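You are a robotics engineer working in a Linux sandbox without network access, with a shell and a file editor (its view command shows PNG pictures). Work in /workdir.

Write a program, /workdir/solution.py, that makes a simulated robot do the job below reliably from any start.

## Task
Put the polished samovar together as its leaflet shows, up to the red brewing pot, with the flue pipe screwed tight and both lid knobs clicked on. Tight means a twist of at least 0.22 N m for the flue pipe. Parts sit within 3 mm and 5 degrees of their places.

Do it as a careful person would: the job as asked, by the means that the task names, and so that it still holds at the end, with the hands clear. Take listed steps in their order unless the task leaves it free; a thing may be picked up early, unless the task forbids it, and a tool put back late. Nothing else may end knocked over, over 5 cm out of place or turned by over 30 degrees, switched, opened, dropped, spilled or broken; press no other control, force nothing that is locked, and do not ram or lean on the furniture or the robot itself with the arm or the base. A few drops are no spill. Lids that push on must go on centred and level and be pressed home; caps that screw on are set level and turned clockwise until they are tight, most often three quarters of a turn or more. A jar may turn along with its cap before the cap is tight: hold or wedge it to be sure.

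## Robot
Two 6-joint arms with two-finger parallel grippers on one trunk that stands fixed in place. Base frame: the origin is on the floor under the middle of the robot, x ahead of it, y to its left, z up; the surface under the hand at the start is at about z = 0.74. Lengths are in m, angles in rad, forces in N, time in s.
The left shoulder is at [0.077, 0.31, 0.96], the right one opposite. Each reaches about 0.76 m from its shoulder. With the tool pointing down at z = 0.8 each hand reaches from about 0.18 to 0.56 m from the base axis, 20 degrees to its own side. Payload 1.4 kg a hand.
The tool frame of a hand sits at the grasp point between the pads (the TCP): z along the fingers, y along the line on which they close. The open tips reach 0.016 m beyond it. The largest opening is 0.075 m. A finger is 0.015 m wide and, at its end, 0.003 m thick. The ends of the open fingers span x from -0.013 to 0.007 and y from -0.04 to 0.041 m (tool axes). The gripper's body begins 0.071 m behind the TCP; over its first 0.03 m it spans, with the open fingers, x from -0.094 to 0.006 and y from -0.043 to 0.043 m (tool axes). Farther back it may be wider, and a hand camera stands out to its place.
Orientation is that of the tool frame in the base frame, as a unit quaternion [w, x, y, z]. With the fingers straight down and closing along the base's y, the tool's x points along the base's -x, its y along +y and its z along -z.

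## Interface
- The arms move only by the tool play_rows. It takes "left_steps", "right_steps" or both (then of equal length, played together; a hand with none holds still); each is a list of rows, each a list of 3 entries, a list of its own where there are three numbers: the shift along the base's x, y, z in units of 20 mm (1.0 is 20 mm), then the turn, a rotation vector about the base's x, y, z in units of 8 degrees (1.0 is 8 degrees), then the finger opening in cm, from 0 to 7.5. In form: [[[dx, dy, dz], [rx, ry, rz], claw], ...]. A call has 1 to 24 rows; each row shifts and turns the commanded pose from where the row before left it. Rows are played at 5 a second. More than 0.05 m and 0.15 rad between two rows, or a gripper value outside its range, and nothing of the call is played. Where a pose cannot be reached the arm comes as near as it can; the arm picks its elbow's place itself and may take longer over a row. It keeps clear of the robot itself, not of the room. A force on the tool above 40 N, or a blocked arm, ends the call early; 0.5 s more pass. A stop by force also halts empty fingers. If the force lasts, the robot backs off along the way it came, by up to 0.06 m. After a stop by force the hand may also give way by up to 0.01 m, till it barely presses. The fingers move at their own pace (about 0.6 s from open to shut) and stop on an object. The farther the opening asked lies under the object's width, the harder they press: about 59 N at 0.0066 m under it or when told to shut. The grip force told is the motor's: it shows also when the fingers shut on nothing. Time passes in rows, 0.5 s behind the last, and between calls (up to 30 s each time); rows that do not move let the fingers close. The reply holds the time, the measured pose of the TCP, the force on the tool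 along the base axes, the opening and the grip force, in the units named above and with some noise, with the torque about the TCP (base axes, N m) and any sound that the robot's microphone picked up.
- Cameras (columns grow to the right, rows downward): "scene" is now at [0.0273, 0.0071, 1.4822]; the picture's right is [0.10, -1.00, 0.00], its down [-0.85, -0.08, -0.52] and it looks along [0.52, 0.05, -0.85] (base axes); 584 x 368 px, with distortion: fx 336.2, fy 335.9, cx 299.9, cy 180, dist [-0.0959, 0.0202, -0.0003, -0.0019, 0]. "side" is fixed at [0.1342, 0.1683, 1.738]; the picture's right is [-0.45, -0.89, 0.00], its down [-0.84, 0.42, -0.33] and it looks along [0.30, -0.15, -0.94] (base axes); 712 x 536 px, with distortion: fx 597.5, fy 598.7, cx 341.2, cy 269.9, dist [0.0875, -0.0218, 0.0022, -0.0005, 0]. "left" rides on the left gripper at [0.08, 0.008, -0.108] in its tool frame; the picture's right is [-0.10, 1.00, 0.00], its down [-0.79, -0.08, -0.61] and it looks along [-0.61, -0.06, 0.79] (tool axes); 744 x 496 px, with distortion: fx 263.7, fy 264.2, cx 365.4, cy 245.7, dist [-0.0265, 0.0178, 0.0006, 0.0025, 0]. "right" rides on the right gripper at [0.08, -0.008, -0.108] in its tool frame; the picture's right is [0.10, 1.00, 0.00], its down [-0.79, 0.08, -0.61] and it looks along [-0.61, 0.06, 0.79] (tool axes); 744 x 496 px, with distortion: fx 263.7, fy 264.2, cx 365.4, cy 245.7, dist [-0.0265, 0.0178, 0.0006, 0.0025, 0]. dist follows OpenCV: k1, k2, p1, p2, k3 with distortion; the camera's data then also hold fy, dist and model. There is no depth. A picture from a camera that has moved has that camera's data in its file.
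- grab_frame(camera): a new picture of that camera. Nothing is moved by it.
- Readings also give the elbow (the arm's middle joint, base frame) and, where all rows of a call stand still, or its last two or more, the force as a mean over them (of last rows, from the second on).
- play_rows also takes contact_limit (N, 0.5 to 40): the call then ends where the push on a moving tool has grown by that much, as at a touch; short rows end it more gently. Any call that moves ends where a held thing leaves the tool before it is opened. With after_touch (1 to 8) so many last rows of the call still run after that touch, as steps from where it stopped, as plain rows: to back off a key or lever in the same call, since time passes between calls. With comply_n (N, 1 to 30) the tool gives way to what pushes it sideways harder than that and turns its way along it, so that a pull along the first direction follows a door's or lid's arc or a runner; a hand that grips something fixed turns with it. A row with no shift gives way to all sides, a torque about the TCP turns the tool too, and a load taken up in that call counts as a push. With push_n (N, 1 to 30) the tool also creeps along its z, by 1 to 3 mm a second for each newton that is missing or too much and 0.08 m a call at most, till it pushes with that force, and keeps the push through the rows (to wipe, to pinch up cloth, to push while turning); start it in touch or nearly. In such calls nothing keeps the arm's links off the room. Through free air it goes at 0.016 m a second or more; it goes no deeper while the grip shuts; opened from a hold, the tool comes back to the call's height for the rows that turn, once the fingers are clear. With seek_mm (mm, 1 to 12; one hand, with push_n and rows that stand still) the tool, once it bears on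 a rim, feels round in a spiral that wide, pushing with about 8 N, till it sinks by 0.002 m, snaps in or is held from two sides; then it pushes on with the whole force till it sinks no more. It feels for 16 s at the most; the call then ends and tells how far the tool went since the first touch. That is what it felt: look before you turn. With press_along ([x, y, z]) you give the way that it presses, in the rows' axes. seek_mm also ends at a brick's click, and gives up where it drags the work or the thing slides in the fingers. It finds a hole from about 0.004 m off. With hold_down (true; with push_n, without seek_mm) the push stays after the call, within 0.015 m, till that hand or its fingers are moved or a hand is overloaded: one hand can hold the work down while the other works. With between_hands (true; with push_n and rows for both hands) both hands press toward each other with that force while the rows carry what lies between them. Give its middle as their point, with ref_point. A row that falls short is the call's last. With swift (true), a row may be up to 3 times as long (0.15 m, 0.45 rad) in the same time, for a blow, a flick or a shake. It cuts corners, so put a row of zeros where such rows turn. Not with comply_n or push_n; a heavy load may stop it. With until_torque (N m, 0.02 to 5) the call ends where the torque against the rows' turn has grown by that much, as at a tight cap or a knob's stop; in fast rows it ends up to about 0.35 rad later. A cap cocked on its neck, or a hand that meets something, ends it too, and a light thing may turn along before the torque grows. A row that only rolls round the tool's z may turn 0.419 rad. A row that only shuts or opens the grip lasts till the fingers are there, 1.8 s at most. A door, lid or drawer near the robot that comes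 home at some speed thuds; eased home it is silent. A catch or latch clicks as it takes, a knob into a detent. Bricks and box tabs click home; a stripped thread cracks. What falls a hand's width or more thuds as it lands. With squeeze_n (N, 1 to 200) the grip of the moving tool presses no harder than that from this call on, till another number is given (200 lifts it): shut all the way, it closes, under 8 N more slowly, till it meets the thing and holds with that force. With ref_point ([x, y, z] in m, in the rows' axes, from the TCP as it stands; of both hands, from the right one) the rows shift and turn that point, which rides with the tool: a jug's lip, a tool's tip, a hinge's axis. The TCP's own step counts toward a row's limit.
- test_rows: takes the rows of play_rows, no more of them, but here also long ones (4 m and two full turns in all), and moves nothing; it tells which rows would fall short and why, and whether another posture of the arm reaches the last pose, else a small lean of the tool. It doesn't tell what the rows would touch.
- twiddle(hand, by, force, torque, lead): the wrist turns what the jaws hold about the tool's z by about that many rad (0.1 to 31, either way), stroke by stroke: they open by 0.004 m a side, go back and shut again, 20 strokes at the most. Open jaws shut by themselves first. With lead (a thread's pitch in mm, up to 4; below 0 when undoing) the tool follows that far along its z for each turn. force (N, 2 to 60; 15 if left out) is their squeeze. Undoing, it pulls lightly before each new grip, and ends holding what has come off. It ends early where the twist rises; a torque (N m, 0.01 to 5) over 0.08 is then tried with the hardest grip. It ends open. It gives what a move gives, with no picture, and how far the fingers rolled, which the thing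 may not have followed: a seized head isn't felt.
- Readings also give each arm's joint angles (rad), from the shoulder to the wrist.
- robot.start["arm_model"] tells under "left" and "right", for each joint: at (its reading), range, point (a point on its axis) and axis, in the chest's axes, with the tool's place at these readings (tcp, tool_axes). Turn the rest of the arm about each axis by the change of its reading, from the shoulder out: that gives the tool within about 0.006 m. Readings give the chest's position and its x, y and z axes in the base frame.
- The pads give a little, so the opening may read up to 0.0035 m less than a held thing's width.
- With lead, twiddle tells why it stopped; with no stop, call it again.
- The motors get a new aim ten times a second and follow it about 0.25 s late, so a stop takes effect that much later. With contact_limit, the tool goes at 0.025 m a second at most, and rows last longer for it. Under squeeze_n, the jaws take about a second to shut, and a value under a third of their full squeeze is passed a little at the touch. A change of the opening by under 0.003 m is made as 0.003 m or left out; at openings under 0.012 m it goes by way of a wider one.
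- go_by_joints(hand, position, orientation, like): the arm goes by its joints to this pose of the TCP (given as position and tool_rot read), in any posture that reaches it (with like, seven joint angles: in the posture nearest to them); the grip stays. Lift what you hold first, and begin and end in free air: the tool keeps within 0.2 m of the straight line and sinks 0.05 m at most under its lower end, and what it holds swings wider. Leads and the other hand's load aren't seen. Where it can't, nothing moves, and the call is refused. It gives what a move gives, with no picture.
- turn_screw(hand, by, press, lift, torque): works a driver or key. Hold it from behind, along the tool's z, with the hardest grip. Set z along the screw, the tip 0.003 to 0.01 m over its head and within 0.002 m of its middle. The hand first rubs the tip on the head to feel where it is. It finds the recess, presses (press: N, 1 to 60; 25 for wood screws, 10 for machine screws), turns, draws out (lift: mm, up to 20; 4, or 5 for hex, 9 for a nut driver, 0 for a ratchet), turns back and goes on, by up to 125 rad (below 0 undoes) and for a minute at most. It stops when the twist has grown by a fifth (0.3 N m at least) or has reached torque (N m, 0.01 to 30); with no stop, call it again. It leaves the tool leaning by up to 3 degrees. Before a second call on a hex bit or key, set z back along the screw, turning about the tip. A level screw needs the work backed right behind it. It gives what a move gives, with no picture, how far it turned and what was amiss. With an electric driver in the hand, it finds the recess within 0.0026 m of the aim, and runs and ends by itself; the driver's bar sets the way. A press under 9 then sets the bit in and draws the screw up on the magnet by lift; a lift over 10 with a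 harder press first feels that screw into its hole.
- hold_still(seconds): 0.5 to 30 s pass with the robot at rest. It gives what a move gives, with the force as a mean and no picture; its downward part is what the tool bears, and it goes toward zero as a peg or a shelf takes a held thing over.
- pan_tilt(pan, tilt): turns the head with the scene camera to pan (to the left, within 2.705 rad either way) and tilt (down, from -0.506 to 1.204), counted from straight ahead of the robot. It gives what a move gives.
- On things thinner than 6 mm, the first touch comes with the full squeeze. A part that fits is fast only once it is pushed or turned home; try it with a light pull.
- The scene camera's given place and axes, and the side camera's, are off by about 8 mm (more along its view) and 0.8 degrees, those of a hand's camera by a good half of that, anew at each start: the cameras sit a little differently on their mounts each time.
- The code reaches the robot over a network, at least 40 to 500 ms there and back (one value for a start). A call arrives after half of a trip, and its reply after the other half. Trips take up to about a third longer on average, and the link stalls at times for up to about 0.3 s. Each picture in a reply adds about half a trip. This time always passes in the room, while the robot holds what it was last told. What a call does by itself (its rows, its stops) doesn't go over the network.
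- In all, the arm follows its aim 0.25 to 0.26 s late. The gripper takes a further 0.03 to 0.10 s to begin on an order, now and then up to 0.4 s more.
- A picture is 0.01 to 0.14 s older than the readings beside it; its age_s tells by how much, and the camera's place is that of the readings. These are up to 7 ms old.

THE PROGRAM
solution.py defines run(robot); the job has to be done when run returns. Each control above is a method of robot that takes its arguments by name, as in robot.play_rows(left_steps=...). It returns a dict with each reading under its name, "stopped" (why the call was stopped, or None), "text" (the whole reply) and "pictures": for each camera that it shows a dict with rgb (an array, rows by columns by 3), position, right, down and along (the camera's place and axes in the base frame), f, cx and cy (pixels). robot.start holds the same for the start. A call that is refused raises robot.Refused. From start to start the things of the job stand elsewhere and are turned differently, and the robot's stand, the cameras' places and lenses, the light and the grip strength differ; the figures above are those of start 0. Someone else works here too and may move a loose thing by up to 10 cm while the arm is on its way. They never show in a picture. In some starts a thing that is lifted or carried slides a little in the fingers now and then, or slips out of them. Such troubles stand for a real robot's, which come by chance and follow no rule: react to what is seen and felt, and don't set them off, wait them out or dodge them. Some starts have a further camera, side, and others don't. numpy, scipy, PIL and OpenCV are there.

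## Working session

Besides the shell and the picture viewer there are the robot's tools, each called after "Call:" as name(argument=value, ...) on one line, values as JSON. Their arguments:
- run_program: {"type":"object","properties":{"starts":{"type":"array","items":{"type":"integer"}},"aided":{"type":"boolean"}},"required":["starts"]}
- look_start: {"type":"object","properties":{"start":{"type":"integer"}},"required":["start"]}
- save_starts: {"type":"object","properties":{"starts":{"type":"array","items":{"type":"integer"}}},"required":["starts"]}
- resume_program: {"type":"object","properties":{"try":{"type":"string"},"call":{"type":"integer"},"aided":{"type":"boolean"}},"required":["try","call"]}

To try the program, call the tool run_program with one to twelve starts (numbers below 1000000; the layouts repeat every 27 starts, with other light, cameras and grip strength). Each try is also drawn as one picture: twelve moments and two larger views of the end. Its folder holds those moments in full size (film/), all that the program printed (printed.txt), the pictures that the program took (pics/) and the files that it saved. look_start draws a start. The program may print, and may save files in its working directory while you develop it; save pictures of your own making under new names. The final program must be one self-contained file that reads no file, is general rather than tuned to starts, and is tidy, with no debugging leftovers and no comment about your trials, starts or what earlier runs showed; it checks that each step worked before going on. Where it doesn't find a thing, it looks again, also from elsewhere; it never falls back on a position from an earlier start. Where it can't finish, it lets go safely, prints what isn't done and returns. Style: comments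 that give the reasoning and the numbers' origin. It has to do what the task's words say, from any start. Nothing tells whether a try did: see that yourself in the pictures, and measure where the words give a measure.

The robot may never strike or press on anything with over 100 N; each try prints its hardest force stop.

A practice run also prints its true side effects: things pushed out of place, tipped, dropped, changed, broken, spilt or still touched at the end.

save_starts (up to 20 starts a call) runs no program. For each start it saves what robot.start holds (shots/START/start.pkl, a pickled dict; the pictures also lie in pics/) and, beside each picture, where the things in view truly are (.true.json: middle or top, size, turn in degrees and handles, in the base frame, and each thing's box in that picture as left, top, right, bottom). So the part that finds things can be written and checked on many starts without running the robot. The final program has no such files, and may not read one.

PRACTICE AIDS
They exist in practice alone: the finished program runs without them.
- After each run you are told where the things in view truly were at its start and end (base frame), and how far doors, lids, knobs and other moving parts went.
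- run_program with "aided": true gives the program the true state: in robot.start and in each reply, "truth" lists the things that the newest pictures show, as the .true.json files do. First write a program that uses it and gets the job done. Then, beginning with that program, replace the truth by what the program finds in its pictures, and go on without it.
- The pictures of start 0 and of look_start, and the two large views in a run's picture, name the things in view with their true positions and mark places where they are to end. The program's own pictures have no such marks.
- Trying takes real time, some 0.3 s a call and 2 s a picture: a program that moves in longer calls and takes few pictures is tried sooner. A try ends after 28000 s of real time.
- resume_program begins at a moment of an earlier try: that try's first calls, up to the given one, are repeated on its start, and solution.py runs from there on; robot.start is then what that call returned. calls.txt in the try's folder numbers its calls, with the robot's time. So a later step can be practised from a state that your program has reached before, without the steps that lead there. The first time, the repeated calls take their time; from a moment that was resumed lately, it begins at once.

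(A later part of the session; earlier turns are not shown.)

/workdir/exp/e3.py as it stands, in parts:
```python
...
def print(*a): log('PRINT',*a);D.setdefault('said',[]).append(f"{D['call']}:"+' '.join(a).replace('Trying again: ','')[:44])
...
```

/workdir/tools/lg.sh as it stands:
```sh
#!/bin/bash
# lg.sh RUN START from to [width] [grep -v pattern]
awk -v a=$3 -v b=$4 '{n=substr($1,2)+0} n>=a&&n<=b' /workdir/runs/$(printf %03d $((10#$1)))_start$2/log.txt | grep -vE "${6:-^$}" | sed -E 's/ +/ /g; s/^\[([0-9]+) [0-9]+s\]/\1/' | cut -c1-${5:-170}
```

Call:
run_program(starts=[93,94,95,96,97,98,99,100,101,102,103,104], aided=true)

```text
start 93: the program ran to its end; ended at 1032 s after 734 calls; force stops 0; side effects: none; picture: runs/033_start93/film.png
truly, at the start (base frame, m): samovar foot middle [0.486, 0.072, 0.776], turned -177.0 degrees; vent ring middle [0.336, 0.263, 0.752], turned -146.0 degrees; samovar urn middle [0.561, 0.271, 0.796], turned -111.0 degrees; tap key middle [0.621, -0.154, 0.767], turned -3.0 degrees; samovar handle middle [0.542, -0.291, 0.757], turned -87.0 degrees; samovar handle middle [0.545, -0.351, 0.757], turned -87.0 degrees; samovar lid middle [0.478, -0.094, 0.753], turned -115.0 degrees; samovar crown middle [0.347, -0.045, 0.754], turned -80.0 degrees; red brewing pot middle [0.343, -0.188, 0.769], turned -86.0 degrees; brewing pot lid middle [0.606, -0.087, 0.754], turned -145.0 degrees; flue pipe middle [0.601, 0.066, 0.757], turned 83.0 degrees; lid knob middle [0.297, 0.14, 0.749], turned -160.0 degrees; lid knob middle [0.337, 0.195, 0.749], turned 99.0 degrees; polishing holder middle [0.542, -0.29, 0.753], turned -87.0 degrees
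truly, at the end (base frame, m): samovar foot middle [0.346, 0.018, 0.776], turned 138.0 degrees; vent ring middle [0.346, 0.018, 0.782], turned 172.0 degrees; samovar urn middle [0.327, -0.003, 0.843], turned -41.0 degrees; tap key middle [0.289, -0.047, 0.841], turned -40.0 degrees; samovar handle middle [0.405, -0.036, 0.877], turned -41.0 degrees; samovar handle middle [0.285, 0.071, 0.877], turned -41.0 degrees; samovar lid middle [0.345, 0.018, 0.906], turned -42.0 degrees; samovar crown middle [0.345, 0.018, 0.933], turned -76.0 degrees; red brewing pot middle [0.345, 0.019, 0.97], turned -41.0 degrees; brewing pot lid middle [0.346, 0.019, 1.006], turned -112.0 degrees; flue pipe middle [0.346, 0.018, 0.866], turned 155.0 degrees; lid knob middle [0.312, 0.048, 0.916], turned 113.0 degrees; lid knob middle [0.378, -0.011, 0.916], turned 42.0 degrees; large gear middle [0.365, 0.605, 0.764], turned -90.0 degrees; gear cover middle [0.475, 0.57, 0.754], turned -90.0 degrees
OK 2.3 cpu 75 ['40:the urn is not where it was seen']

start 94: the program ran to its end; ended at 1067 s after 791 calls; force stops 0; side effects: none; picture: runs/033_start94/film.png
truly, at the start (base frame, m): samovar foot middle [0.455, 0.041, 0.776], turned -31.0 degrees; vent ring middle [0.334, 0.179, 0.752], turned -144.0 degrees; samovar urn middle [0.524, 0.298, 0.796], turned -60.0 degrees; tap key middle [0.656, -0.108, 0.767], turned 102.0 degrees; samovar handle middle [0.577, -0.226, 0.757], turned -86.0 degrees; samovar handle middle [0.581, -0.286, 0.757], turned -86.0 degrees; samovar lid middle [0.413, -0.167, 0.753], turned -103.0 degrees; samovar crown middle [0.364, -0.35, 0.754], turned -13.0 degrees; red brewing pot middle [0.589, -0.382, 0.769], turned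 -7.0 degrees; brewing pot lid middle [0.62, -0.048, 0.754], turned -85.0 degrees; flue pipe middle [0.619, 0.063, 0.757], turned -19.0 degrees; lid knob middle [0.309, -0.206, 0.749], turned 11.0 degrees; lid knob middle [0.34, 0.07, 0.749], turned 147.0 degrees; polishing holder middle [0.576, -0.225, 0.753], turned -86.0 degrees
truly, at the end (base frame, m): samovar foot middle [0.349, 0.024, 0.776], turned -43.0 degrees; vent ring middle [0.349, 0.024, 0.782], turned -156.0 degrees; samovar urn middle [0.329, 0.004, 0.843], turned -43.0 degrees; tap key middle [0.289, -0.038, 0.841], turned 137.0 degrees; samovar handle middle [0.407, -0.031, 0.877], turned -43.0 degrees; samovar handle middle [0.29, 0.081, 0.877], turned -43.0 degrees; samovar lid middle [0.349, 0.025, 0.906], turned -43.0 degrees; samovar crown middle [0.349, 0.023, 0.933], turned 34.0 degrees; red brewing pot middle [0.349, 0.023, 0.97], turned -43.0 degrees; brewing pot lid middle [0.348, 0.022, 1.006], turned -68.0 degrees; flue pipe middle [0.349, 0.024, 0.866], turned 0.0 degrees; lid knob middle [0.382, -0.005, 0.916], turned 28.0 degrees; lid knob middle [0.317, 0.055, 0.916], turned 135.0 degrees; large gear middle [0.365, 0.605, 0.764], turned -90.0 degrees; gear cover middle [0.475, 0.57, 0.754], turned -90.0 degrees
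OK 2.2 cpu 77 ['236:stopped in row 8 (left hand): the held thing']

start 95: the program ran to its end; ended at 1335 s after 783 calls; force stops 0; side effects: none; picture: runs/033_start95/film.png
truly, at the start (base frame, m): samovar foot middle [0.457, 0.195, 0.776], turned -90.0 degrees; vent ring middle [0.281, 0.394, 0.752], turned 146.0 degrees; samovar urn middle [0.448, 0.4, 0.796], turned 91.0 degrees; tap key middle [0.656, -0.064, 0.767], turned -167.0 degrees; samovar handle middle [0.555, -0.069, 0.757], turned -90.0 degrees; samovar handle middle [0.555, -0.129, 0.757], turned -90.0 degrees; samovar lid middle [0.44, -0.015, 0.753], turned -90.0 degrees; samovar crown middle [0.302, -0.021, 0.754], turned 162.0 degrees; red brewing pot middle [0.282, -0.16, 0.769], turned -43.0 degrees; brewing pot lid middle [0.413, -0.145, 0.754], turned 32.0 degrees; flue pipe middle [0.589, 0.239, 0.757], turned 76.0 degrees; lid knob middle [0.434, 0.099, 0.749], turned -177.0 degrees; lid knob middle [0.324, 0.084, 0.749], turned 172.0 degrees; polishing holder middle [0.555, -0.068, 0.753], turned -90.0 degrees
truly, at the end (base frame, m): samovar foot middle [0.321, 0.087, 0.776], turned -94.0 degrees; vent ring middle [0.321, 0.087, 0.782], turned -23.0 degrees; samovar urn middle [0.305, 0.063, 0.843], turned -33.0 degrees; tap key middle [0.274, 0.015, 0.841], turned -33.0 degrees; samovar handle middle [0.388, 0.042, 0.877], turned -33.0 degrees; samovar handle middle [0.253, 0.132, 0.877], turned -33.0 degrees; samovar lid middle [0.321, 0.088, 0.906], turned -32.0 degrees; samovar crown middle [0.322, 0.087, 0.933], turned 174.0 degrees; red brewing pot middle [0.322, 0.086, 0.97], turned -33.0 degrees; brewing pot lid middle [0.322, 0.085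, 1.006], turned 44.0 degrees; flue pipe middle [0.321, 0.087, 0.866], turned 57.0 degrees; lid knob middle [0.284, 0.111, 0.916], turned -91.0 degrees; large gear middle [0.315, 0.755, 0.764], turned -90.0 degrees; gear cover middle [0.425, 0.72, 0.754], turned -90.0 degrees
OK 2.2 cpu 76 []

start 96: the program ran to its end; ended at 1324 s after 771 calls; force stops 0; side effects: none; picture: runs/033_start96/film.png
truly, at the start (base frame, m): samovar foot middle [0.492, 0.221, 0.776], turned -84.0 degrees; vent ring middle [0.352, 0.363, 0.752], turned -68.0 degrees; samovar urn middle [0.534, 0.485, 0.796], turned 138.0 degrees; tap key middle [0.331, 0.225, 0.767], turned 98.0 degrees; samovar handle middle [0.6, 0.011, 0.757], turned -74.0 degrees; samovar handle middle [0.617, -0.046, 0.757], turned -74.0 degrees; samovar lid middle [0.449, 0.016, 0.753], turned 169.0 degrees; samovar crown middle [0.486, -0.184, 0.754], turned -140.0 degrees; red brewing pot middle [0.36, -0.123, 0.769], turned 5.0 degrees; brewing pot lid middle [0.599, -0.19, 0.754], turned -114.0 degrees; flue pipe middle [0.643, 0.256, 0.757], turned 113.0 degrees; lid knob middle [0.38, 0.268, 0.749], turned -16.0 degrees; lid knob middle [0.632, 0.16, 0.749], turned 31.0 degrees; polishing holder middle [0.6, 0.012, 0.753], turned -74.0 degrees
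truly, at the end (base frame, m): samovar foot middle [0.349, 0.039, 0.776], turned -133.0 degrees; vent ring middle [0.35, 0.038, 0.782], turned -127.0 degrees; samovar urn middle [0.33, 0.059, 0.843], turned -135.0 degrees; tap key middle [0.291, 0.1, 0.841], turned 44.0 degrees; samovar handle middle [0.292, -0.018, 0.877], turned 45.0 degrees; samovar handle middle [0.407, 0.095, 0.877], turned -136.0 degrees; samovar lid middle [0.349, 0.039, 0.906], turned -135.0 degrees; samovar crown middle [0.349, 0.04, 0.933], turned -110.0 degrees; red brewing pot middle [0.35, 0.041, 0.97], turned -135.0 degrees; brewing pot lid middle [0.35, 0.041, 1.006], turned -70.0 degrees; flue pipe middle [0.349, 0.039, 0.866], turned -175.0 degrees; lid knob middle [0.38, 0.07, 0.916], turned 60.0 degrees; lid knob middle [0.318, 0.008, 0.916], turned 60.0 degrees; large gear middle [0.365, 0.805, 0.764], turned -90.0 degrees
CHECK key:2.8mm,-1d,t0 cpu 72 []

start 97: the program ran to its end; ended at 1139 s after 776 calls; force stops 0; side effects: none; picture: runs/033_start97/film.png
truly, at the start (base frame, m): samovar foot middle [0.449, 0.169, 0.776], turned 51.0 degrees; vent ring middle [0.284, 0.232, 0.752], turned -32.0 degrees; samovar urn middle [0.453, 0.482, 0.796], turned -151.0 degrees; tap key middle [0.532, -0.246, 0.767], turned 180.0 degrees; samovar handle middle [0.555, -0.069, 0.757], turned -90.0 degrees; samovar handle middle [0.555, -0.129, 0.757], turned -90.0 degrees; samovar lid middle [0.435, -0.06, 0.753], turned -90.0 degrees; samovar crown middle [0.29, 0.004, 0.754], turned 148.0 degrees; red brewing pot middle [0.329, -0.202, 0.769], turned 174.0 degrees; brewing pot lid middle [0.477, -0.192, 0.754], turned 21.0 degrees; flue pipe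 middle [0.602, 0.075, 0.757], turned 90.0 degrees; lid knob middle [0.304, 0.163, 0.749], turned 169.0 degrees; lid knob middle [0.582, 0.181, 0.749], turned 170.0 degrees; polishing holder middle [0.555, -0.068, 0.753], turned -90.0 degrees
truly, at the end (base frame, m): samovar foot middle [0.344, 0.048, 0.776], turned 10.0 degrees; vent ring middle [0.343, 0.048, 0.782], turned -20.0 degrees; samovar urn middle [0.324, 0.027, 0.843], turned -42.0 degrees; tap key middle [0.285, -0.015, 0.841], turned 138.0 degrees; samovar handle middle [0.402, -0.005, 0.877], turned -42.0 degrees; samovar handle middle [0.282, 0.102, 0.877], turned -42.0 degrees; samovar lid middle [0.343, 0.048, 0.906], turned -41.0 degrees; samovar crown middle [0.343, 0.048, 0.933], turned 151.0 degrees; red brewing pot middle [0.343, 0.048, 0.97], turned -42.0 degrees; brewing pot lid middle [0.344, 0.048, 1.006], turned 55.0 degrees; flue pipe middle [0.344, 0.048, 0.866], turned 153.0 degrees; lid knob middle [0.31, 0.077, 0.916], turned 112.0 degrees; lid knob middle [0.376, 0.019, 0.916], turned 143.0 degrees; large gear middle [0.315, 0.755, 0.764], turned -90.0 degrees; gear cover middle [0.425, 0.72, 0.754], turned -90.0 degrees
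CHECK handle:2.5mm,0d,t20 foot:0.0mm,-8d,t0 cpu 72 []

start 98: the program ran to its end; ended at 1292 s after 867 calls; force stops 0; side effects: none; picture: runs/033_start98/film.png
truly, at the start (base frame, m): samovar foot middle [0.481, 0.158, 0.776], turned -76.0 degrees; vent ring middle [0.238, 0.313, 0.752], turned 18.0 degrees; samovar urn middle [0.45, 0.482, 0.796], turned 75.0 degrees; tap key middle [0.61, 0.187, 0.767], turned 94.0 degrees; samovar handle middle [0.555, -0.036, 0.757], turned -104.0 degrees; samovar handle middle [0.541, -0.095, 0.757], turned -104.0 degrees; samovar lid middle [0.412, -0.005, 0.753], turned -90.0 degrees; samovar crown middle [0.266, -0.012, 0.754], turned 108.0 degrees; red brewing pot middle [0.335, -0.183, 0.769], turned -134.0 degrees; brewing pot lid middle [0.628, -0.19, 0.754], turned -79.0 degrees; flue pipe middle [0.337, 0.161, 0.757], turned -53.0 degrees; lid knob middle [0.383, 0.319, 0.749], turned -115.0 degrees; lid knob middle [0.583, 0.232, 0.749], turned 2.0 degrees; polishing holder middle [0.556, -0.036, 0.753], turned -104.0 degrees
truly, at the end (base frame, m): samovar foot middle [0.338, 0.029, 0.776], turned -102.0 degrees; vent ring middle [0.339, 0.029, 0.782], turned -101.0 degrees; samovar urn middle [0.319, 0.008, 0.843], turned -44.0 degrees; tap key middle [0.279, -0.033, 0.841], turned 138.0 degrees; samovar handle middle [0.281, 0.086, 0.877], turned -43.0 degrees; samovar handle middle [0.397, -0.027, 0.877], turned -44.0 degrees; samovar lid middle [0.338, 0.03, 0.906], turned -44.0 degrees; samovar crown middle [0.339, 0.029, 0.933], turned 140.0 degrees; red brewing pot middle [0.338, 0.03, 0.97], turned -44.0 degrees; brewing pot lid middle [0.338, 0.03, 1.006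], turned -48.0 degrees; flue pipe middle [0.338, 0.029, 0.866], turned 165.0 degrees; lid knob middle [0.306, 0.06, 0.916], turned -158.0 degrees; lid knob middle [0.37, -0.001, 0.916], turned -42.0 degrees; large gear middle [0.315, 0.755, 0.764], turned -90.0 degrees; gear cover middle [0.425, 0.72, 0.754], turned -90.0 degrees
OK 1.5 cpu 85 ['38:the brewing pot has been moved']

start 99: the program ran to its end; ended at 1268 s after 811 calls; force stops 0; side effects: none; picture: runs/033_start99/film.png
truly, at the start (base frame, m): samovar foot middle [0.271, 0.283, 0.776], turned -27.0 degrees; vent ring middle [0.519, 0.233, 0.752], turned -58.0 degrees; samovar urn middle [0.471, 0.428, 0.796], turned 178.0 degrees; tap key middle [0.514, 0.001, 0.767], turned -58.0 degrees; samovar handle middle [0.53, -0.097, 0.757], turned -91.0 degrees; samovar handle middle [0.529, -0.157, 0.757], turned -91.0 degrees; samovar lid middle [0.406, -0.041, 0.753], turned -87.0 degrees; samovar crown middle [0.253, -0.004, 0.754], turned -129.0 degrees; red brewing pot middle [0.251, -0.162, 0.769], turned 160.0 degrees; brewing pot lid middle [0.422, -0.194, 0.754], turned -153.0 degrees; flue pipe middle [0.361, 0.081, 0.757], turned 0.0 degrees; lid knob middle [0.182, -0.006, 0.749], turned -118.0 degrees; lid knob middle [0.435, 0.127, 0.749], turned 23.0 degrees; polishing holder middle [0.53, -0.096, 0.753], turned -91.0 degrees; samovar leaflet middle [0.707, 0.245, 0.873], turned -82.0 degrees
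truly, at the end (base frame, m): samovar foot middle [0.356, 0.041, 0.776], turned 15.0 degrees; vent ring middle [0.356, 0.041, 0.782], turned -103.0 degrees; samovar urn middle [0.335, 0.021, 0.843], turned -45.0 degrees; tap key middle [0.296, -0.02, 0.841], turned -45.0 degrees; samovar handle middle [0.414, -0.014, 0.877], turned -45.0 degrees; samovar handle middle [0.299, 0.098, 0.877], turned -45.0 degrees; samovar lid middle [0.356, 0.042, 0.906], turned -44.0 degrees; samovar crown middle [0.357, 0.04, 0.933], turned -165.0 degrees; red brewing pot middle [0.357, 0.041, 0.97], turned -45.0 degrees; brewing pot lid middle [0.358, 0.041, 1.006], turned -138.0 degrees; flue pipe middle [0.356, 0.041, 0.866], turned -101.0 degrees; lid knob middle [0.387, 0.011, 0.916], turned -72.0 degrees; lid knob middle [0.324, 0.072, 0.916], turned 53.0 degrees; large gear middle [0.265, 0.755, 0.764], turned -90.0 degrees; gear cover middle [0.375, 0.72, 0.754], turned -90.0 degrees; paddle beater middle [0.505, 0.65, 0.809], turned -90.0 degrees
OK 2.4 cpu 85 ['195:the right hand falls short', '202:the left hand falls short', '680:stopped in row 6 (left hand): the held thing']

start 100: the program ran to its end; ended at 1463 s after 889 calls; force stops 0; side effects: none; picture: runs/033_start100/film.png
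truly, at the start (base frame, m): samovar foot middle [0.497, 0.113, 0.776], turned -86.0 degrees; vent ring middle [0.336, 0.121, 0.752], turned -171.0 degrees; samovar urn middle [0.501, 0.344, 0.796], turned 5.0 degrees; tap key middle [0.598, 0.011, 0.767], turned -88.0 degrees; samovar handle middle [0.629, -0.119, 0.757], turned -93.0 degrees; samovar handle middle [0.626, -0.178, 0.757], turned -93.0 degrees; samovar lid middle [0.495, -0.073, 0.753], turned -92.0 degrees; samovar crown middle [0.341, -0.076, 0.754], turned 130.0 degrees; red brewing pot middle [0.372, -0.206, 0.769], turned 83.0 degrees; brewing pot lid middle [0.489, -0.247, 0.754], turned -83.0 degrees; flue pipe middle [0.614, 0.125, 0.757], turned 94.0 degrees; lid knob middle [0.371, 0.043, 0.749], turned 177.0 degrees; lid knob middle [0.664, 0.054, 0.749], turned 59.0 degrees; polishing holder middle [0.629, -0.118, 0.753], turned -93.0 degrees
truly, at the end (base frame, m): samovar foot middle [0.344, 0.039, 0.776], turned -119.0 degrees; vent ring middle [0.345, 0.039, 0.782], turned 170.0 degrees; samovar urn middle [0.321, 0.025, 0.843], turned -59.0 degrees; tap key middle [0.271, -0.004, 0.841], turned 121.0 degrees; samovar handle middle [0.386, -0.03, 0.877], turned -59.0 degrees; samovar handle middle [0.304, 0.108, 0.877], turned -59.0 degrees; samovar lid middle [0.344, 0.039, 0.906], turned -58.0 degrees; samovar crown middle [0.344, 0.04, 0.933], turned 131.0 degrees; red brewing pot middle [0.344, 0.039, 0.97], turned -59.0 degrees; brewing pot lid middle [0.344, 0.04, 1.006], turned -38.0 degrees; flue pipe middle [0.344, 0.039, 0.866], turned 108.0 degrees; lid knob middle [0.367, 0.002, 0.916], turned -166.0 degrees; lid knob middle [0.321, 0.077, 0.916], turned 15.0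 degrees; large gear middle [0.365, 0.705, 0.764], turned -90.0 degrees; gear cover middle [0.475, 0.67, 0.754], turned -90.0 degrees
OK 1.8 cpu 88 ['431:stopped in row 3 (left hand): the held thing', '809:stopped in row 1 (right hand): the held thin']

start 101: the program ran to its end; ended at 1366 s after 890 calls; force stops 0; side effects: none; picture: runs/033_start101/film.png
truly, at the start (base frame, m): samovar foot middle [0.49, 0.128, 0.776], turned -88.0 degrees; vent ring middle [0.337, 0.392, 0.752], turned 68.0 degrees; samovar urn middle [0.494, 0.456, 0.796], turned -78.0 degrees; tap key middle [0.522, 0.227, 0.767], turned -152.0 degrees; samovar handle middle [0.61, -0.041, 0.757], turned -84.0 degrees; samovar handle middle [0.616, -0.101, 0.757], turned -84.0 degrees; samovar lid middle [0.49, -0.015, 0.753], turned -90.0 degrees; samovar crown middle [0.361, -0.003, 0.754], turned -120.0 degrees; red brewing pot middle [0.441, -0.165, 0.769], turned 49.0 degrees; brewing pot lid middle [0.604, -0.23, 0.754], turned -96.0 degrees; flue pipe middle [0.667, 0.289, 0.757], turned 166.0 degrees; lid knob middle [0.361, 0.311, 0.749], turned -6.0 degrees; lid knob middle [0.346, 0.173, 0.749], turned -7.0 degrees
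truly, at the end (base frame, m): samovar foot middle [0.347, 0.042, 0.776], turned -102.0 degrees; vent ring middle [0.348, 0.041, 0.782], turned 12.0 degrees; samovar urn middle [0.328, 0.019, 0.843], turned -42.0 degrees; tap key middle [0.289, -0.023, 0.841], turned 138.0 degrees; samovar handle middle [0.408, -0.012, 0.877], turned -42.0 degrees; samovar handle middle [0.287, 0.095, 0.877], turned -42.0 degrees; samovar lid middle [0.347, 0.041, 0.906], turned -41.0 degrees; samovar crown middle [0.347, 0.042, 0.933], turned -146.0 degrees; red brewing pot middle [0.348, 0.042, 0.97], turned -42.0 degrees; brewing pot lid middle [0.348, 0.041, 1.006], turned -62.0 degrees; flue pipe middle [0.347, 0.042, 0.866], turned -84.0 degrees; lid knob middle [0.38, 0.012, 0.916], turned -48.0 degrees; lid knob middle [0.314, 0.07, 0.916], turned -50.0 degrees; large gear middle [0.365, 0.755, 0.764], turned -90.0 degrees
OK 1.7 cpu 79 []

start 102: the program ran to its end; ended at 1159 s after 780 calls; force stops 0; side effects: none; picture: runs/033_start102/film.png
truly, at the start (base frame, m): samovar foot middle [0.524, 0.014, 0.776], turned -19.0 degrees; vent ring middle [0.339, 0.033, 0.752], turned 152.0 degrees; samovar urn middle [0.486, 0.205, 0.796], turned -90.0 degrees; tap key middle [0.713, -0.37, 0.767], turned 103.0 degrees; samovar handle middle [0.642, -0.206, 0.757], turned -85.0 degrees; samovar handle middle [0.647, -0.266, 0.757], turned -85.0 degrees; samovar lid middle [0.481, -0.192, 0.753], turned -103.0 degrees; samovar crown middle [0.36, -0.173, 0.754], turned 3.0 degrees; red brewing pot middle [0.329, -0.343, 0.769], turned 108.0 degrees; brewing pot lid middle [0.437, -0.387, 0.754], turned 101.0 degrees; flue pipe middle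 [0.601, 0.197, 0.757], turned 74.0 degrees; lid knob middle [0.336, -0.242, 0.749], turned -133.0 degrees; lid knob middle [0.416, 0.073, 0.749], turned -169.0 degrees; large gear middle [0.365, 0.605, 0.764], turned -90.0 degrees; gear cover middle [0.475, 0.57, 0.754], turned -90.0 degrees; paddle beater middle [0.605, 0.5, 0.809], turned -90.0 degrees
truly, at the end (base frame, m): samovar foot middle [0.344, 0.028, 0.776], turned -43.0 degrees; vent ring middle [0.344, 0.027, 0.782], turned 168.0 degrees; samovar urn middle [0.323, 0.007, 0.843], turned -45.0 degrees; tap key middle [0.283, -0.032, 0.841], turned 134.0 degrees; samovar handle middle [0.402, -0.028, 0.877], turned -45.0 degrees; samovar handle middle [0.286, 0.085, 0.877], turned -45.0 degrees; samovar lid middle [0.344, 0.028, 0.906], turned -45.0 degrees; samovar crown middle [0.344, 0.028, 0.933], turned 33.0 degrees; red brewing pot middle [0.344, 0.029, 0.97], turned -44.0 degrees; brewing pot lid middle [0.343, 0.029, 1.006], turned 163.0 degrees; flue pipe middle [0.344, 0.028, 0.866], turned 139.0 degrees; lid knob middle [0.375, -0.002, 0.916], turned -118.0 degrees; lid knob middle [0.312, 0.059, 0.916], turned 177.0 degrees; large gear middle [0.365, 0.605, 0.764], turned -90.0 degrees; gear cover middle [0.475, 0.57, 0.754], turned -90.0 degrees
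OK 1.5 cpu 77 []

start 103: the program ran to its end; ended at 1246 s after 729 calls; force stops 0; side effects: none; picture: runs/033_start103/film.png
truly, at the start (base frame, m): samovar foot middle [0.507, 0.097, 0.776], turned 45.0 degrees; vent ring middle [0.281, 0.335, 0.752], turned -84.0 degrees; samovar urn middle [0.429, 0.312, 0.796], turned -93.0 degrees; tap key middle [0.467, -0.289, 0.767], turned -164.0 degrees; samovar handle middle [0.554, -0.117, 0.757], turned -88.0 degrees; samovar handle middle [0.556, -0.177, 0.757], turned -88.0 degrees; samovar lid middle [0.44, -0.065, 0.753], turned -90.0 degrees; samovar crown middle [0.279, -0.087, 0.754], turned 179.0 degrees; red brewing pot middle [0.293, -0.199, 0.769], turned 28.0 degrees; brewing pot lid middle [0.303, -0.005, 0.754], turned 161.0 degrees; flue pipe middle [0.586, 0.274, 0.757], turned -89.0 degrees; lid knob middle [0.343, 0.181, 0.749], turned 102.0 degrees; lid knob middle [0.33, 0.09, 0.749], turned 6.0 degrees; polishing holder middle [0.554, -0.116, 0.753], turned -88.0 degrees
truly, at the end (base frame, m): samovar foot middle [0.341, 0.037, 0.776], turned 18.0 degrees; vent ring middle [0.342, 0.037, 0.782], turned -137.0 degrees; samovar urn middle [0.323, 0.016, 0.843], turned -42.0 degrees; tap key middle [0.285, -0.027, 0.841], turned -42.0 degrees; samovar handle middle [0.402, -0.017, 0.877], turned -42.0 degrees; samovar handle middle [0.282, 0.091, 0.877], turned -42.0 degrees; samovar lid middle [0.341, 0.037, 0.906], turned -42.0 degrees; samovar crown middle [0.341, 0.037, 0.933], turned -164.0 degrees; red brewing pot middle [0.34, 0.036, 0.97], turned -42.0 degrees; brewing pot lid middle [0.341, 0.035, 1.006], turned -141.0 degrees; flue pipe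 middle [0.341, 0.037, 0.866], turned 60.0 degrees; lid knob middle [0.309, 0.066, 0.916], turned 75.0 degrees; lid knob middle [0.374, 0.008, 0.916], turned -75.0 degrees; large gear middle [0.315, 0.705, 0.764], turned -90.0 degrees; gear cover middle [0.425, 0.67, 0.754], turned -90.0 degrees
OK 2.0 cpu 73 []

start 104: the program ran to its end; ended at 1223 s after 935 calls; force stops 0; side effects: none; picture: runs/033_start104/film.png
truly, at the start (base frame, m): samovar foot middle [0.47, 0.116, 0.776], turned -78.0 degrees; vent ring middle [0.552, 0.384, 0.752], turned -116.0 degrees; samovar urn middle [0.352, 0.34, 0.796], turned -155.0 degrees; tap key middle [0.601, -0.253, 0.767], turned -152.0 degrees; samovar handle middle [0.555, -0.119, 0.757], turned -90.0 degrees; samovar handle middle [0.555, -0.179, 0.757], turned -90.0 degrees; samovar lid middle [0.438, -0.036, 0.753], turned -93.0 degrees; samovar crown middle [0.313, 0.107, 0.754], turned 179.0 degrees; red brewing pot middle [0.312, -0.216, 0.769], turned -12.0 degrees; brewing pot lid middle [0.723, -0.139, 0.754], turned -179.0 degrees; flue pipe middle [0.605, 0.172, 0.757], turned -81.0 degrees; lid knob middle [0.555, 0.28, 0.749], turned -35.0 degrees; lid knob middle [0.297, 0.18, 0.749], turned 43.0 degrees; large gear middle [0.315, 0.705, 0.764], turned -90.0 degrees; gear cover middle [0.425, 0.67, 0.754], turned -90.0 degrees; paddle beater middle [0.555, 0.6, 0.809], turned -90.0 degrees
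truly, at the end (base frame, m): samovar foot middle [0.321, 0.03, 0.776], turned -99.0 degrees; vent ring middle [0.32, 0.029, 0.782], turned -154.0 degrees; samovar urn middle [0.302, 0.006, 0.843], turned -39.0 degrees; tap key middle [0.267, -0.039, 0.841], turned -40.0 degrees; samovar handle middle [0.382, -0.022, 0.877], turned -39.0 degrees; samovar handle middle [0.257, 0.08, 0.877], turned -39.0 degrees; samovar lid middle [0.32, 0.03, 0.906], turned -38.0 degrees; samovar crown middle [0.321, 0.03, 0.933], turned -147.0 degrees; red brewing pot middle [0.321, 0.03, 0.97], turned -39.0 degrees; brewing pot lid middle [0.321, 0.03, 1.006], turned -142.0 degrees; flue pipe middle [0.321, 0.03, 0.866], turned -125.0 degrees; lid knob middle [0.355, 0.003, 0.916], turned -74.0 degrees; lid knob middle [0.285, 0.056, 0.916], turned 92.0 degrees; large gear middle [0.315, 0.705, 0.764], turned -90.0 degrees; gear cover middle [0.425, 0.67, 0.754], turned -90.0 degrees
OK 2.5 cpu 87 ['728:the lid knob has been moved']
```

```bash
cd /workdir; ls runs/033_start97 runs/033_start97/film; python -c "
from PIL import Image
print(Image.open('runs/033_start97/film.png').size)"
```

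```text
runs/033_start97:
calls.txt
film
film.png
log.txt
pics
printed.txt
snaps.pkl
solution.py
state_0foot.pkl
state_0surveyed.pkl
state_10crown.pkl
state_11pot.pkl
state_12cap.pkl
state_1ring.pkl
state_2urn.pkl
state_3pipe.pkl
state_4handle.pkl
state_5handle.pkl
state_6key.pkl
state_7lid.pkl
state_8knob.pkl
state_9knob.pkl

runs/033_start97/film:
00_0s.png
01_58s.png
02_111s.png
03_163s.png
04_251s.png
05_371s.png
06_565s.png
07_729s.png
08_827s.png
09_881s.png
10_989s.png
11_1139s.png
(1280, 1000)
```

View /workdir/runs/033_start97/film.png

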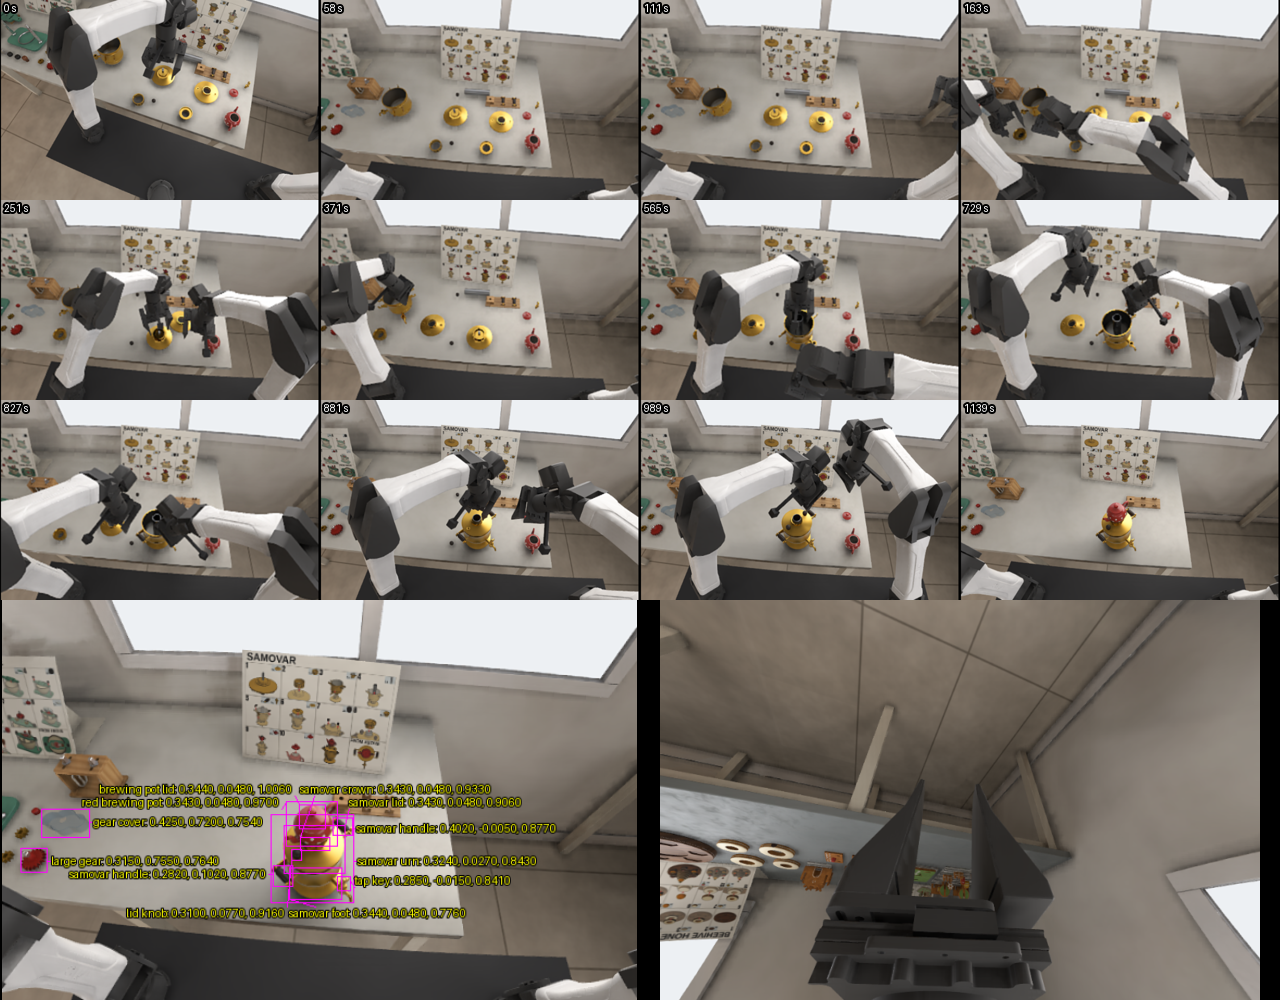

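```bash
cd /workdir && cat tools/yaws.py; python tools/yaws.py 33 2>&1 | cut -c1-200; python tools/yaws.py 32 2>&1 | cut -c1-200; python tools/yaws.py 27 2>&1 | grep "^48" | cut -c1-200;  python tools/yaws.py 28 2>&1 | grep "^54" | cut -c1-200; sed -n 1,63p exp/dev.py | cut -c1-220
```

```text
import pickle,numpy as np,sys,glob,re
for d in sorted(glob.glob(f'/workdir/runs/{int(sys.argv[1]):03d}_start*'),key=lambda d:int(d.split('start')[1])):
    L=open(d+'/log.txt').read();m=re.search(r'\[(\d+) \d+s\] === STATE 3pipe',L)
    if not m: continue
    f=open(d+'/snaps.pkl','rb');last=None;out=''
    while 1:
        try: x=pickle.load(f)
        except EOFError: break
        if x['call']<int(m[1]): continue
        u={t['name']:t for t in x['truth']};r=np.array([u[k]['yaw'] for k in('samovar foot','vent ring','samovar urn')]+[1e3*v for v in u['samovar foot']['centre'][:2]])
        if last is None: last=r;out+=f'rel {(r[0]-r[2]+30)%60-30:.0f};'
        d_=(r-last+180)%360-180
        if np.abs(d_).max()>1.5: out+=f" {x['call']}:{d_.round().astype(int).tolist()}";last=r
    print(d.split('start')[1],out,'tight at',(re.search(r'\[(\d+) \d+s\] === STATE 4hand',L) or [0,0])[1])
93 rel -1; tight at 386
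94 rel 0; tight at 423
95 rel 0; tight at 430
96 rel 0; 380:[-1, -2, -3, -3, 0] tight at 393
97 rel -1; 441:[-10, -9, -3, 2, 8] tight at 448
98 rel 2; 447:[-2, -2, -2, 1, 0] tight at 454
99 rel -1; 449:[-3, -4, -4, -2, 0] tight at 458
100 rel -1; 441:[-17, -23, -18, -4, 8] tight at 479
101 rel 0; tight at 485
102 rel 2; 400:[-3, -3, -3, 0, 1] tight at 407
103 rel -1; 410:[1, 0, 0, 0, -2] tight at 417
104 rel -1; 552:[0, 0, -1, 2, 0] tight at 558
75 rel -1; tight at 416
81 rel 0; 401:[-3, -4, -3, -2, -2] 408:[-2, -1, -2, 1, 1] tight at 415
82 rel 3; 365:[-2, -3, -2, 1, 0] tight at 372
83 rel 1; 388:[-2, -1, -1, 0, -1] tight at 395
84 rel 0; tight at 476
85 rel -1; tight at 419
86 rel 0; tight at 415
87 rel 1; tight at 405
88 rel 0; 509:[1, -1, -2, 3, -2] tight at 516
89 rel -1; tight at 317
90 rel -1; tight at 432
91 rel 0; tight at 447
48 rel -1; 419:[-10, 21, 35, -2, -1] tight at 426
54 rel 0; 337:[-1, 0, -8, 2, -4] tight at 384
# ---- development hooks ----
import pickle,time,sys,os,json
np.set_printoptions(precision=1,suppress=True,linewidth=200)
U=spread(1,1);LOG=open('log.txt','w');D=dict(pic=0,call=0,t=0,truth={},robot=None);SNAPS=open('snaps.pkl','wb')
_print=print
def log(*a,raw=0):
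    if not raw: flush()
    _print(f"[{D['call']} {D['t']:.0f}s]",*a,file=LOG,flush=True)
KIND={'samovar foot':'foot','vent ring':'ring','samovar urn':'urn','flue pipe':'pipe','samovar lid':'lid','lid knob':'knob','samovar crown':'crown','red brewing pot':'pot','brewing pot lid':'cap','tap key':'key','samovar
def true_pose(t):
    k=KIND[t['name']];R=rot_z(t['yaw']*DEG);c=np.array(t['centre'])
    if k=='handle': return pose(R@rot_x(np.pi/2),c)
    if k=='pipe':
        if t['tilt']<80: return None
        R=R@rot_y(np.pi/2);return pose(R,c-R@[0,0,.068])
    if t['tilt']>1: return None
    c=c-R@{'urn':[0,-.027,0],'pot':[.002,0,0],'holder':[.068,0,0]}.get(k,[0,0,0]);c[2]=t['foot_top_z'][0]
    return pose(R,c)
SHORT={id(globals()[k.upper()].shape):k for k in [*KIND.values(),'leaflet']}
def nm(t): return SHORT.get(id(t.shape),'f') if t else '-'
class Spy:
    def __init__(s,robot): s.r=robot;s.start=robot.start;s.Refused=robot.Refused;D['robot']=s
    def __getattr__(s,n):
        def f(**kw):
            if n!='grab_frame': flush()
            r=getattr(s.r,n)(**kw);D['call']+=1;D['t']=r.get('t',D['t']);D['last']=r
            if r.get('pictures'): D['pic']+=1;D['data']=list(r['pictures'].values())[0];D['truth']=[u for u in D['truth'] if u['name'] not in [v['name'] for v in r.get('truth',[])]]+r.get('truth',[])
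            if n=='hold_still': log('HOLD')
            if r.get('stopped'): log('STOPPED',r['stopped'])
            for l in r.get('text','').split('\n'):
                if l and not l.startswith(('left_','right_','t:','chest','head pan')) and (k:=''.join(c for c in l if not c.isdigit())) not in D.setdefault('common',set()):
                    log('TEXT',l[:400],raw=1)
                    if not any(x in l for x in ('heard','short','command')): D['common'].add(k)
            return r
        return f
def hook(cls,name,after=None,before=None):
    f=getattr(cls,name)
    def g(*a,**k):
        if before: before(*a,**k)
        r=f(*a,**k)
        if after: after(r,*a,**k)
        return r
    setattr(cls,name,g)
def true_of(t):
    c=[u for u in D['truth'] if KIND.get(u['name'])==nm(t)]
    return min(c,key=lambda u:length(u['centre']-t.middle())) if c else None
PEND=[];FITLOG=[]
def flush():
    for n,c,p in PEND:
        w=p.camera.world;a=p.camera.parent;arm=isinstance(a,Linkage)
        pickle.dump(dict(pic=n,call=c,side=a.side if arm else 'scene',cam=p.camera.pose(),tool=a.pose() if arm else None,width=a.width if arm else 0,things=[(nm(t),t.pose(),None,nm(t.parent) if isinstance(t.parent,Thing)
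    if PEND: log('look',''.join(getattr(p.camera.parent,'side','s')[0] for n,c,p in PEND),' '.join(FITLOG),raw=1)
    PEND.clear();FITLOG.clear()
hook(Eyes,'picture',lambda p,*a:PEND.append((D['pic'],D['call'],p)),lambda *a:FITLOG and flush())
hook(World,'sight',lambda q,w,ps,b,*g:q is not None and not g and nm(b)!='f' and FITLOG.append(f'{nm(b)[:4]}{q*100:.0f}'))
def tr(u): return f"true {np.array(u['centre'][:2])*1e3} {np.array(u['foot_top_z'])*1e3} t{u['tilt']} y{u['yaw']}" if u else ''
_track=Eyes.track
def track(e,ps,seen,moved):
    T0=moved.local;q=_track(e,ps,seen,moved);T=seen.pose();d=change_between(T0,moved.local)
    FITLOG.append(f"| {nm(seen)} q{(q or 0)*100:.0f} d{length(d[:3])*1e3:.1f},{length(d[3:])/DEG:.1f} {T[:3,3]*1e3} t{angle_between(T[:3,2],EZ)/DEG:.1f} {tr(true_of(seen))}");return q
Eyes.track=track
hook(Poll,'count',lambda r,p,*a,**k:FITLOG.append(f"| TURN {nm(t:=p.thing)} {'' if r else 'NOFIT '}lead {p.lead:.1f} yaw {bearing(t.pose()[:,2*(t.kind.fold==TURNS)])/DEG:.0f} t{angle_between(t.pose()[:3,2],EZ)/DEG:.0f} {
hook(Search,'find',lambda r,s,t:FITLOG.append(f"| FIND {nm(t)} {t.middle()*1e3 if t.found else 'NO'}"))
```

```bash
cd /workdir && sh tools/lg.sh 33 97 418 449 200 | cut -c1-170; echo; sh tools/lg.sh 27 48 398 427 200 | cut -c1-170; echo;  sh tools/lg.sh 33 100 420 445 200 | cut -c1-140; sed -n '/^def pipe_shape/,/^def handle/p;/^def foot_shape/,/^def ring/p;/^def urn_shape/,/^def /p' src/d_shapes.py
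```

```text
418 glide l err [0.5 2.3 0.3] z 797.4 [0.7, -0.6, 6.7] 0.04 
419 glide l err [1.7 1.8 0.2] z 797.6 [4.4, -2.1, 7.0] 0.09 
420 glide l err [ 1.8 2. -0.1] z 797.4 [2.5, -0.3, 5.1] 0.05 
421 glide l err [1.7 0.7 0.2] z 797.6 [6.0, -5.3, 6.5] 0.06 
422 glide l err [ 2.2 0.8 -0.3] z 797.3 [4.0, -2.2, 5.7] 0.1 
423 glide l err [ 2.4 0.3 -0. ] z 797.3 [5.4, -3.4, 6.4] 0.07 
424 glide l err [ 1.9 -0. -0.1] z 797.1 [3.7, -2.5, 4.2] 0.06 
427 opening 56.0 width 56.4 0.0
431 look lr foot81 hold74 foot71 hold78 | urn q70 d0.0,0.0 [342.8 43.8 787.3] t0.3 true [324. 17.] [787. 899.] t0 y-39.0 | pipe q56 d2.3,0.7 [343.4 44.2 798.2] t0.3 true 
432 glide l err [ 1.1 -0.3 1.4] z 927.0 [3.1, -3.1, 0.5] L 
433 glide l err [-0.2 -0.4 -0.3] z 925.3 [0.1, 0.4, 0.5] L 
434 opening 0.0 width 32.7 49.2
435 glide l err [-6.6 3.9 -1.5] z 796.8 [-2.8, 1.1, 4.7] 0.08 
436 glide l err [-5.5 6.9 -0. ] z 796.7 [-5.1, 5.2, 3.2] 0.29 
437 glide l err [-4.2 9.9 -0.9] z 795.7 [-2.3, 4.0, 12.4] 0.27 
438 glide l err [-4.1 10.4 -0.1] z 795.6 [-4.1, 3.1, 12.1] 0.42 
439 glide l err [-5.8 10.9 -0.4] z 795.1 [-2.8, 4.4, 14.1] 0.47 
440 bear 2 z 797.0 [0.1, -0.1, 2.5]
442 look lr | TURN foot lead 157.4 yaw -44 t0 true [344. 48.] [740. 812.] t0 y10.0
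445 opening 56.0 width 56.4 0.0
446 glide l err [ 0. -0.4 -0.9] z 964.3 [-2.0, 3.1, -1.6] 
448 look lr urn74 hold72 urn61 hold77 | foot q74 d1.5,1.0 [344.8 52.4 740. ] t0.2 true [344. 48.] [740. 812.] t0 y10.0 | pipe q62 d7.6,2.2 [344.6 52.3 798.1] t0.3 true [3
448 SITS pipe [-0.3 -0.3 0.1 -0.2 0.2 3.3]
448 === STATE 4handle cpu 45
449 look s urn70 pipe63 hold76 foot82 pot74 lid79 key67 hand57 hand58 cap83 knob82
449 MOVE handle right cost 3.8 tilt 62 w 17 from [556.2 -63.6] to [403.5 -3. 877. ]
449 way l 1 [ 1.3 -0.1 1.8 1.2 0. 0. ]

398 glide l err [-0.5 3.1 -0.3] z 796.1 [-1.6, 3.1, 5.5] 0.09
399 glide l err [-0.3 2.8 0.6] z 796.7 [4.7, -2.2, 7.5] 0.06
400 glide l err [ 0.6 2. -0. ] z 796.7 [0.4, -0.9, 4.1] 0.07
401 glide l err [ 1. 2.2 -0.1] z 796.6 [5.4, -4.8, 7.2] 0.08
402 glide l err [1.7 1.9 0.2] z 796.8 [3.9, -1.5, 6.3] 0.05
403 glide l err [1.5 0.7 0.1] z 796.9 [4.4, -1.1, 3.2] 0.07
404 glide l err [ 2.1 0.3 -0.3] z 796.6 [4.3, -2.1, 4.3] 0.04
405 glide l err [ 2.6 0.5 -0.1] z 796.5 [2.6, -1.4, 4.6] 0.19
408 opening 56.0 width 55.6 0.0
412 look lr foot81 lid77 pot65 foot71 | urn q70 d0.1,0.1 [351. 28.1 787.4] t0.2 true [330. 10.] [787. 899.] t0 y-41.0 | pipe q58 d2.4,0.3 [351.9 29.3 798.3] t0.3 true [34
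413 glide l err [-0. -0.6 0.9] z 926.5 [2.3, -2.2, 0.3] L
414 opening 0.0 width 33.5 51.0
415 glide l err [-4.9 1.5 -2.5] z 795.7 [-5.9, 4.7, 3.4] 0.13
416 glide l err [-3.5 2.2 -0.3] z 795.5 [-4.6, 4.0, 3.6] 0.41
417 glide l err [-3.9 3.2 -1.4] z 794.0 [-1.1, -1.0, 16.3] 0.69
418 bear 2 z 796.6 [-2.7, 2.4, 1.0]
420 look lr | TURN foot lead 174.9 yaw 55
423 opening 56.0 width 55.6 0.1
424 glide l err [-1.2 0.4 -1.6] z 965.2 [-4.4, 3.5, -2.0] 
426 look lr urn76 hold68 urn67 pot66 | foot q69 d4.9,7.5 [346.5 33.4 740.2] t0.1 true [347. 31.] [740. 812.] t0 y-51.0 | pipe q64 d2.1,0.8 [348.4 33. 798.4] t0.1 true [34
426 SITS pipe [ 1.6 -1.2 0.2 -0.1 0. 4.5]
426 === STATE 4handle cpu 55
427 look s urn71 pipe68 foot82 hold77 pot73 lid75 crow68 key70 hand62 hand63 knob82 knob83
427 MOVE handle right cost 5.0 tilt 52 w 17 from [ 643.9 -204.9] to [427.9 27.2 877. ]
427 way l 1 [ 1.3 -0.1 1.8 1.2 0. 0. ]

420 glide l err [-0.6 2.1 -1.2] z 797.7 [-4.1, 3.9, 3.1] 0.03 
421 glide l err [-0.9 1.9 -0. ] z 797.7 [-5.6, 4.9, 2.8] 0.09 
422 glide l err [-1.2 2.5 -0. ] z 797.6 [-4.6, 4.8, 2.9] 0.1 
423 glide l err [-1.4 3.3 0. ] z 797.6 [-4.0, 4.5, 3.8] 0.05 
424 glide l err [ 0.2 3.8 -0.1] z 797.5 [-2.3, 2.4, 4.8] 0.1 
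425 glide l err [ 0.1 3.5 -0.1] z 797.4 [-2.2, 4.3, 4.7] 0.05 
426 glide l err [1.6 3.1 0.6] z 798.0 [5.1, -2.3, 7.0] 0.07 
427 glide l err [2.5 2.5 0. ] z 798.0 [5.9, -2.7, 8.1] 0.03 
428 glide l err [2.8 2.7 0.1] z 798.1 [5.2, -1.0, 6.7] 0.04 
429 glide l err [ 3.2 1.8 -0.1] z 798.0 [5.5, -1.7, 6.8] 0.08 
430 STOPPED stopped in row 3 (left hand): the held thing left the tool; the commanded pose is now the measured one
430 TEXT stopped in row 3 (left hand): the held thing left the tool; the commanded pose is now the measured one
431 PRINT Trying again: stopped in row 3 (left hand): the held thing left the tool; the commanded pose is now the measured one
437 opening 56.0 width 55.9 0.0
437 way r 2 [-1.3 -0.1 1.8 1.2 -0. -0. ]
440 glide l err [-0.5 -1. 0.3] z 976.4 [-3.4, 3.8, -2.2] 
441 look s urn29 foot19 hold78 pot73 lid84 crow77 cap83 hand68 | urn q44 d0.0,0.0 [344.5 29.6 787.2] t0.1 true [321. 25.] [787. 899.] t0 y-5
441 way l 1 [ 1.3 -0.1 1.8 1.2 0. 0. ]
444 look s urn41 foot22 hold78 pot74 lid77 key71 crow77 hand59 cap83 hand61 knob83 knob81 | urn q71 d8.6,17.4 [343.1 38.3 787.2] t0.1 true [
444 VIEW pipe left d 0.27 el 50 apart [] cpu 0.8
444 way l 1 [-0.5 0.3 1.6 1.1 0. -0. ]
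def foot_shape():
    plate = [(0, 9), (56, 9), (60, 10.9), (60, 14.8), (42.2, 19.9), (28.3, 26.7), (29, 28.5), (29, 30), (22, 30),
             (22, 38.1), (20.1, 40.1), (4.7, 40.1, STEEL), (4.7, 71, STEEL), (3.7, 72, STEEL), (0, 72)]
    pad = [(0, 0), (5.8, 0), (8.4, 3), (8.4, 10), (0, 10)]
    return Shape(Lathe(BRASS, plate), *(Lathe(BLACK, pad, 46.2 * rot_z(k * np.pi / 3) @ EX) for k in range(6)))


def ring_shape():
def urn_shape():
    outside = [(6, 7), (28.5, 7), (29.5, 0), (33, 0), (33, 7.6), (48.4, 12.9), (54.7, 21.6), (58.5, 39.7),
               (58.5, 100.8), (59.2, 101), (59.2, 109), (60, 110), (60, 112)]
    inside = [(r, z, TIN) for r, z in ((56.4, 112), (56.2, 42), (51, 25), (44, 16), (30, 11))] + [(6, 11, BLACK)]
    hook = ([(53.5, 71.8), (77.4, 81.5), (77.4, 97.8), (53.5, 97.8)],
            list(itertools.product((77.4, 84.7), (81.5, 87))), list(itertools.product((84.7, 91), (81.5, 97.8))))
    hooks = [Hull(BRASS, [(sx * x, sy * y, z) for x, z in piece for y in (19.7, 22.3)])
             for piece in hook for sx in (-1, 1) for sy in (-1, 1)]
    barrel = [(0, 21.8), (7.4, 21.8), (9.4, 23.8), (9.4, 46.2), (6.3, 46.2), (5.8, 44.7), (5.8, 25), (0, 25)]
    spout = [(0, -93, 33.5, 3.6), (0, -102.5, 33.5, 3.6), (0, -108.4, 28.6, 3.6), (0, -111.2, 17.3, 3.6)]
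    return Shape(Lathe(BRASS, outside + inside), *hooks, Lathe(BRASS, barrel, (0, -86, 0)),
                 rod(BRASS, (0, -56, 33.5), (0, -79, 33.5), 5.1), *tube(BRASS, spout))


def pipe_shape():
def pipe_shape():
    return Shape(Lathe(STEEL, [(0, 20, BLACK), (5, 20, BLACK), (5, 0), (17, 0), (17, 134), (16, 136),
                               (14.4, 136, BLACK), (14.4, 30, BLACK), (0, 30)]))


def handle_shape():
```

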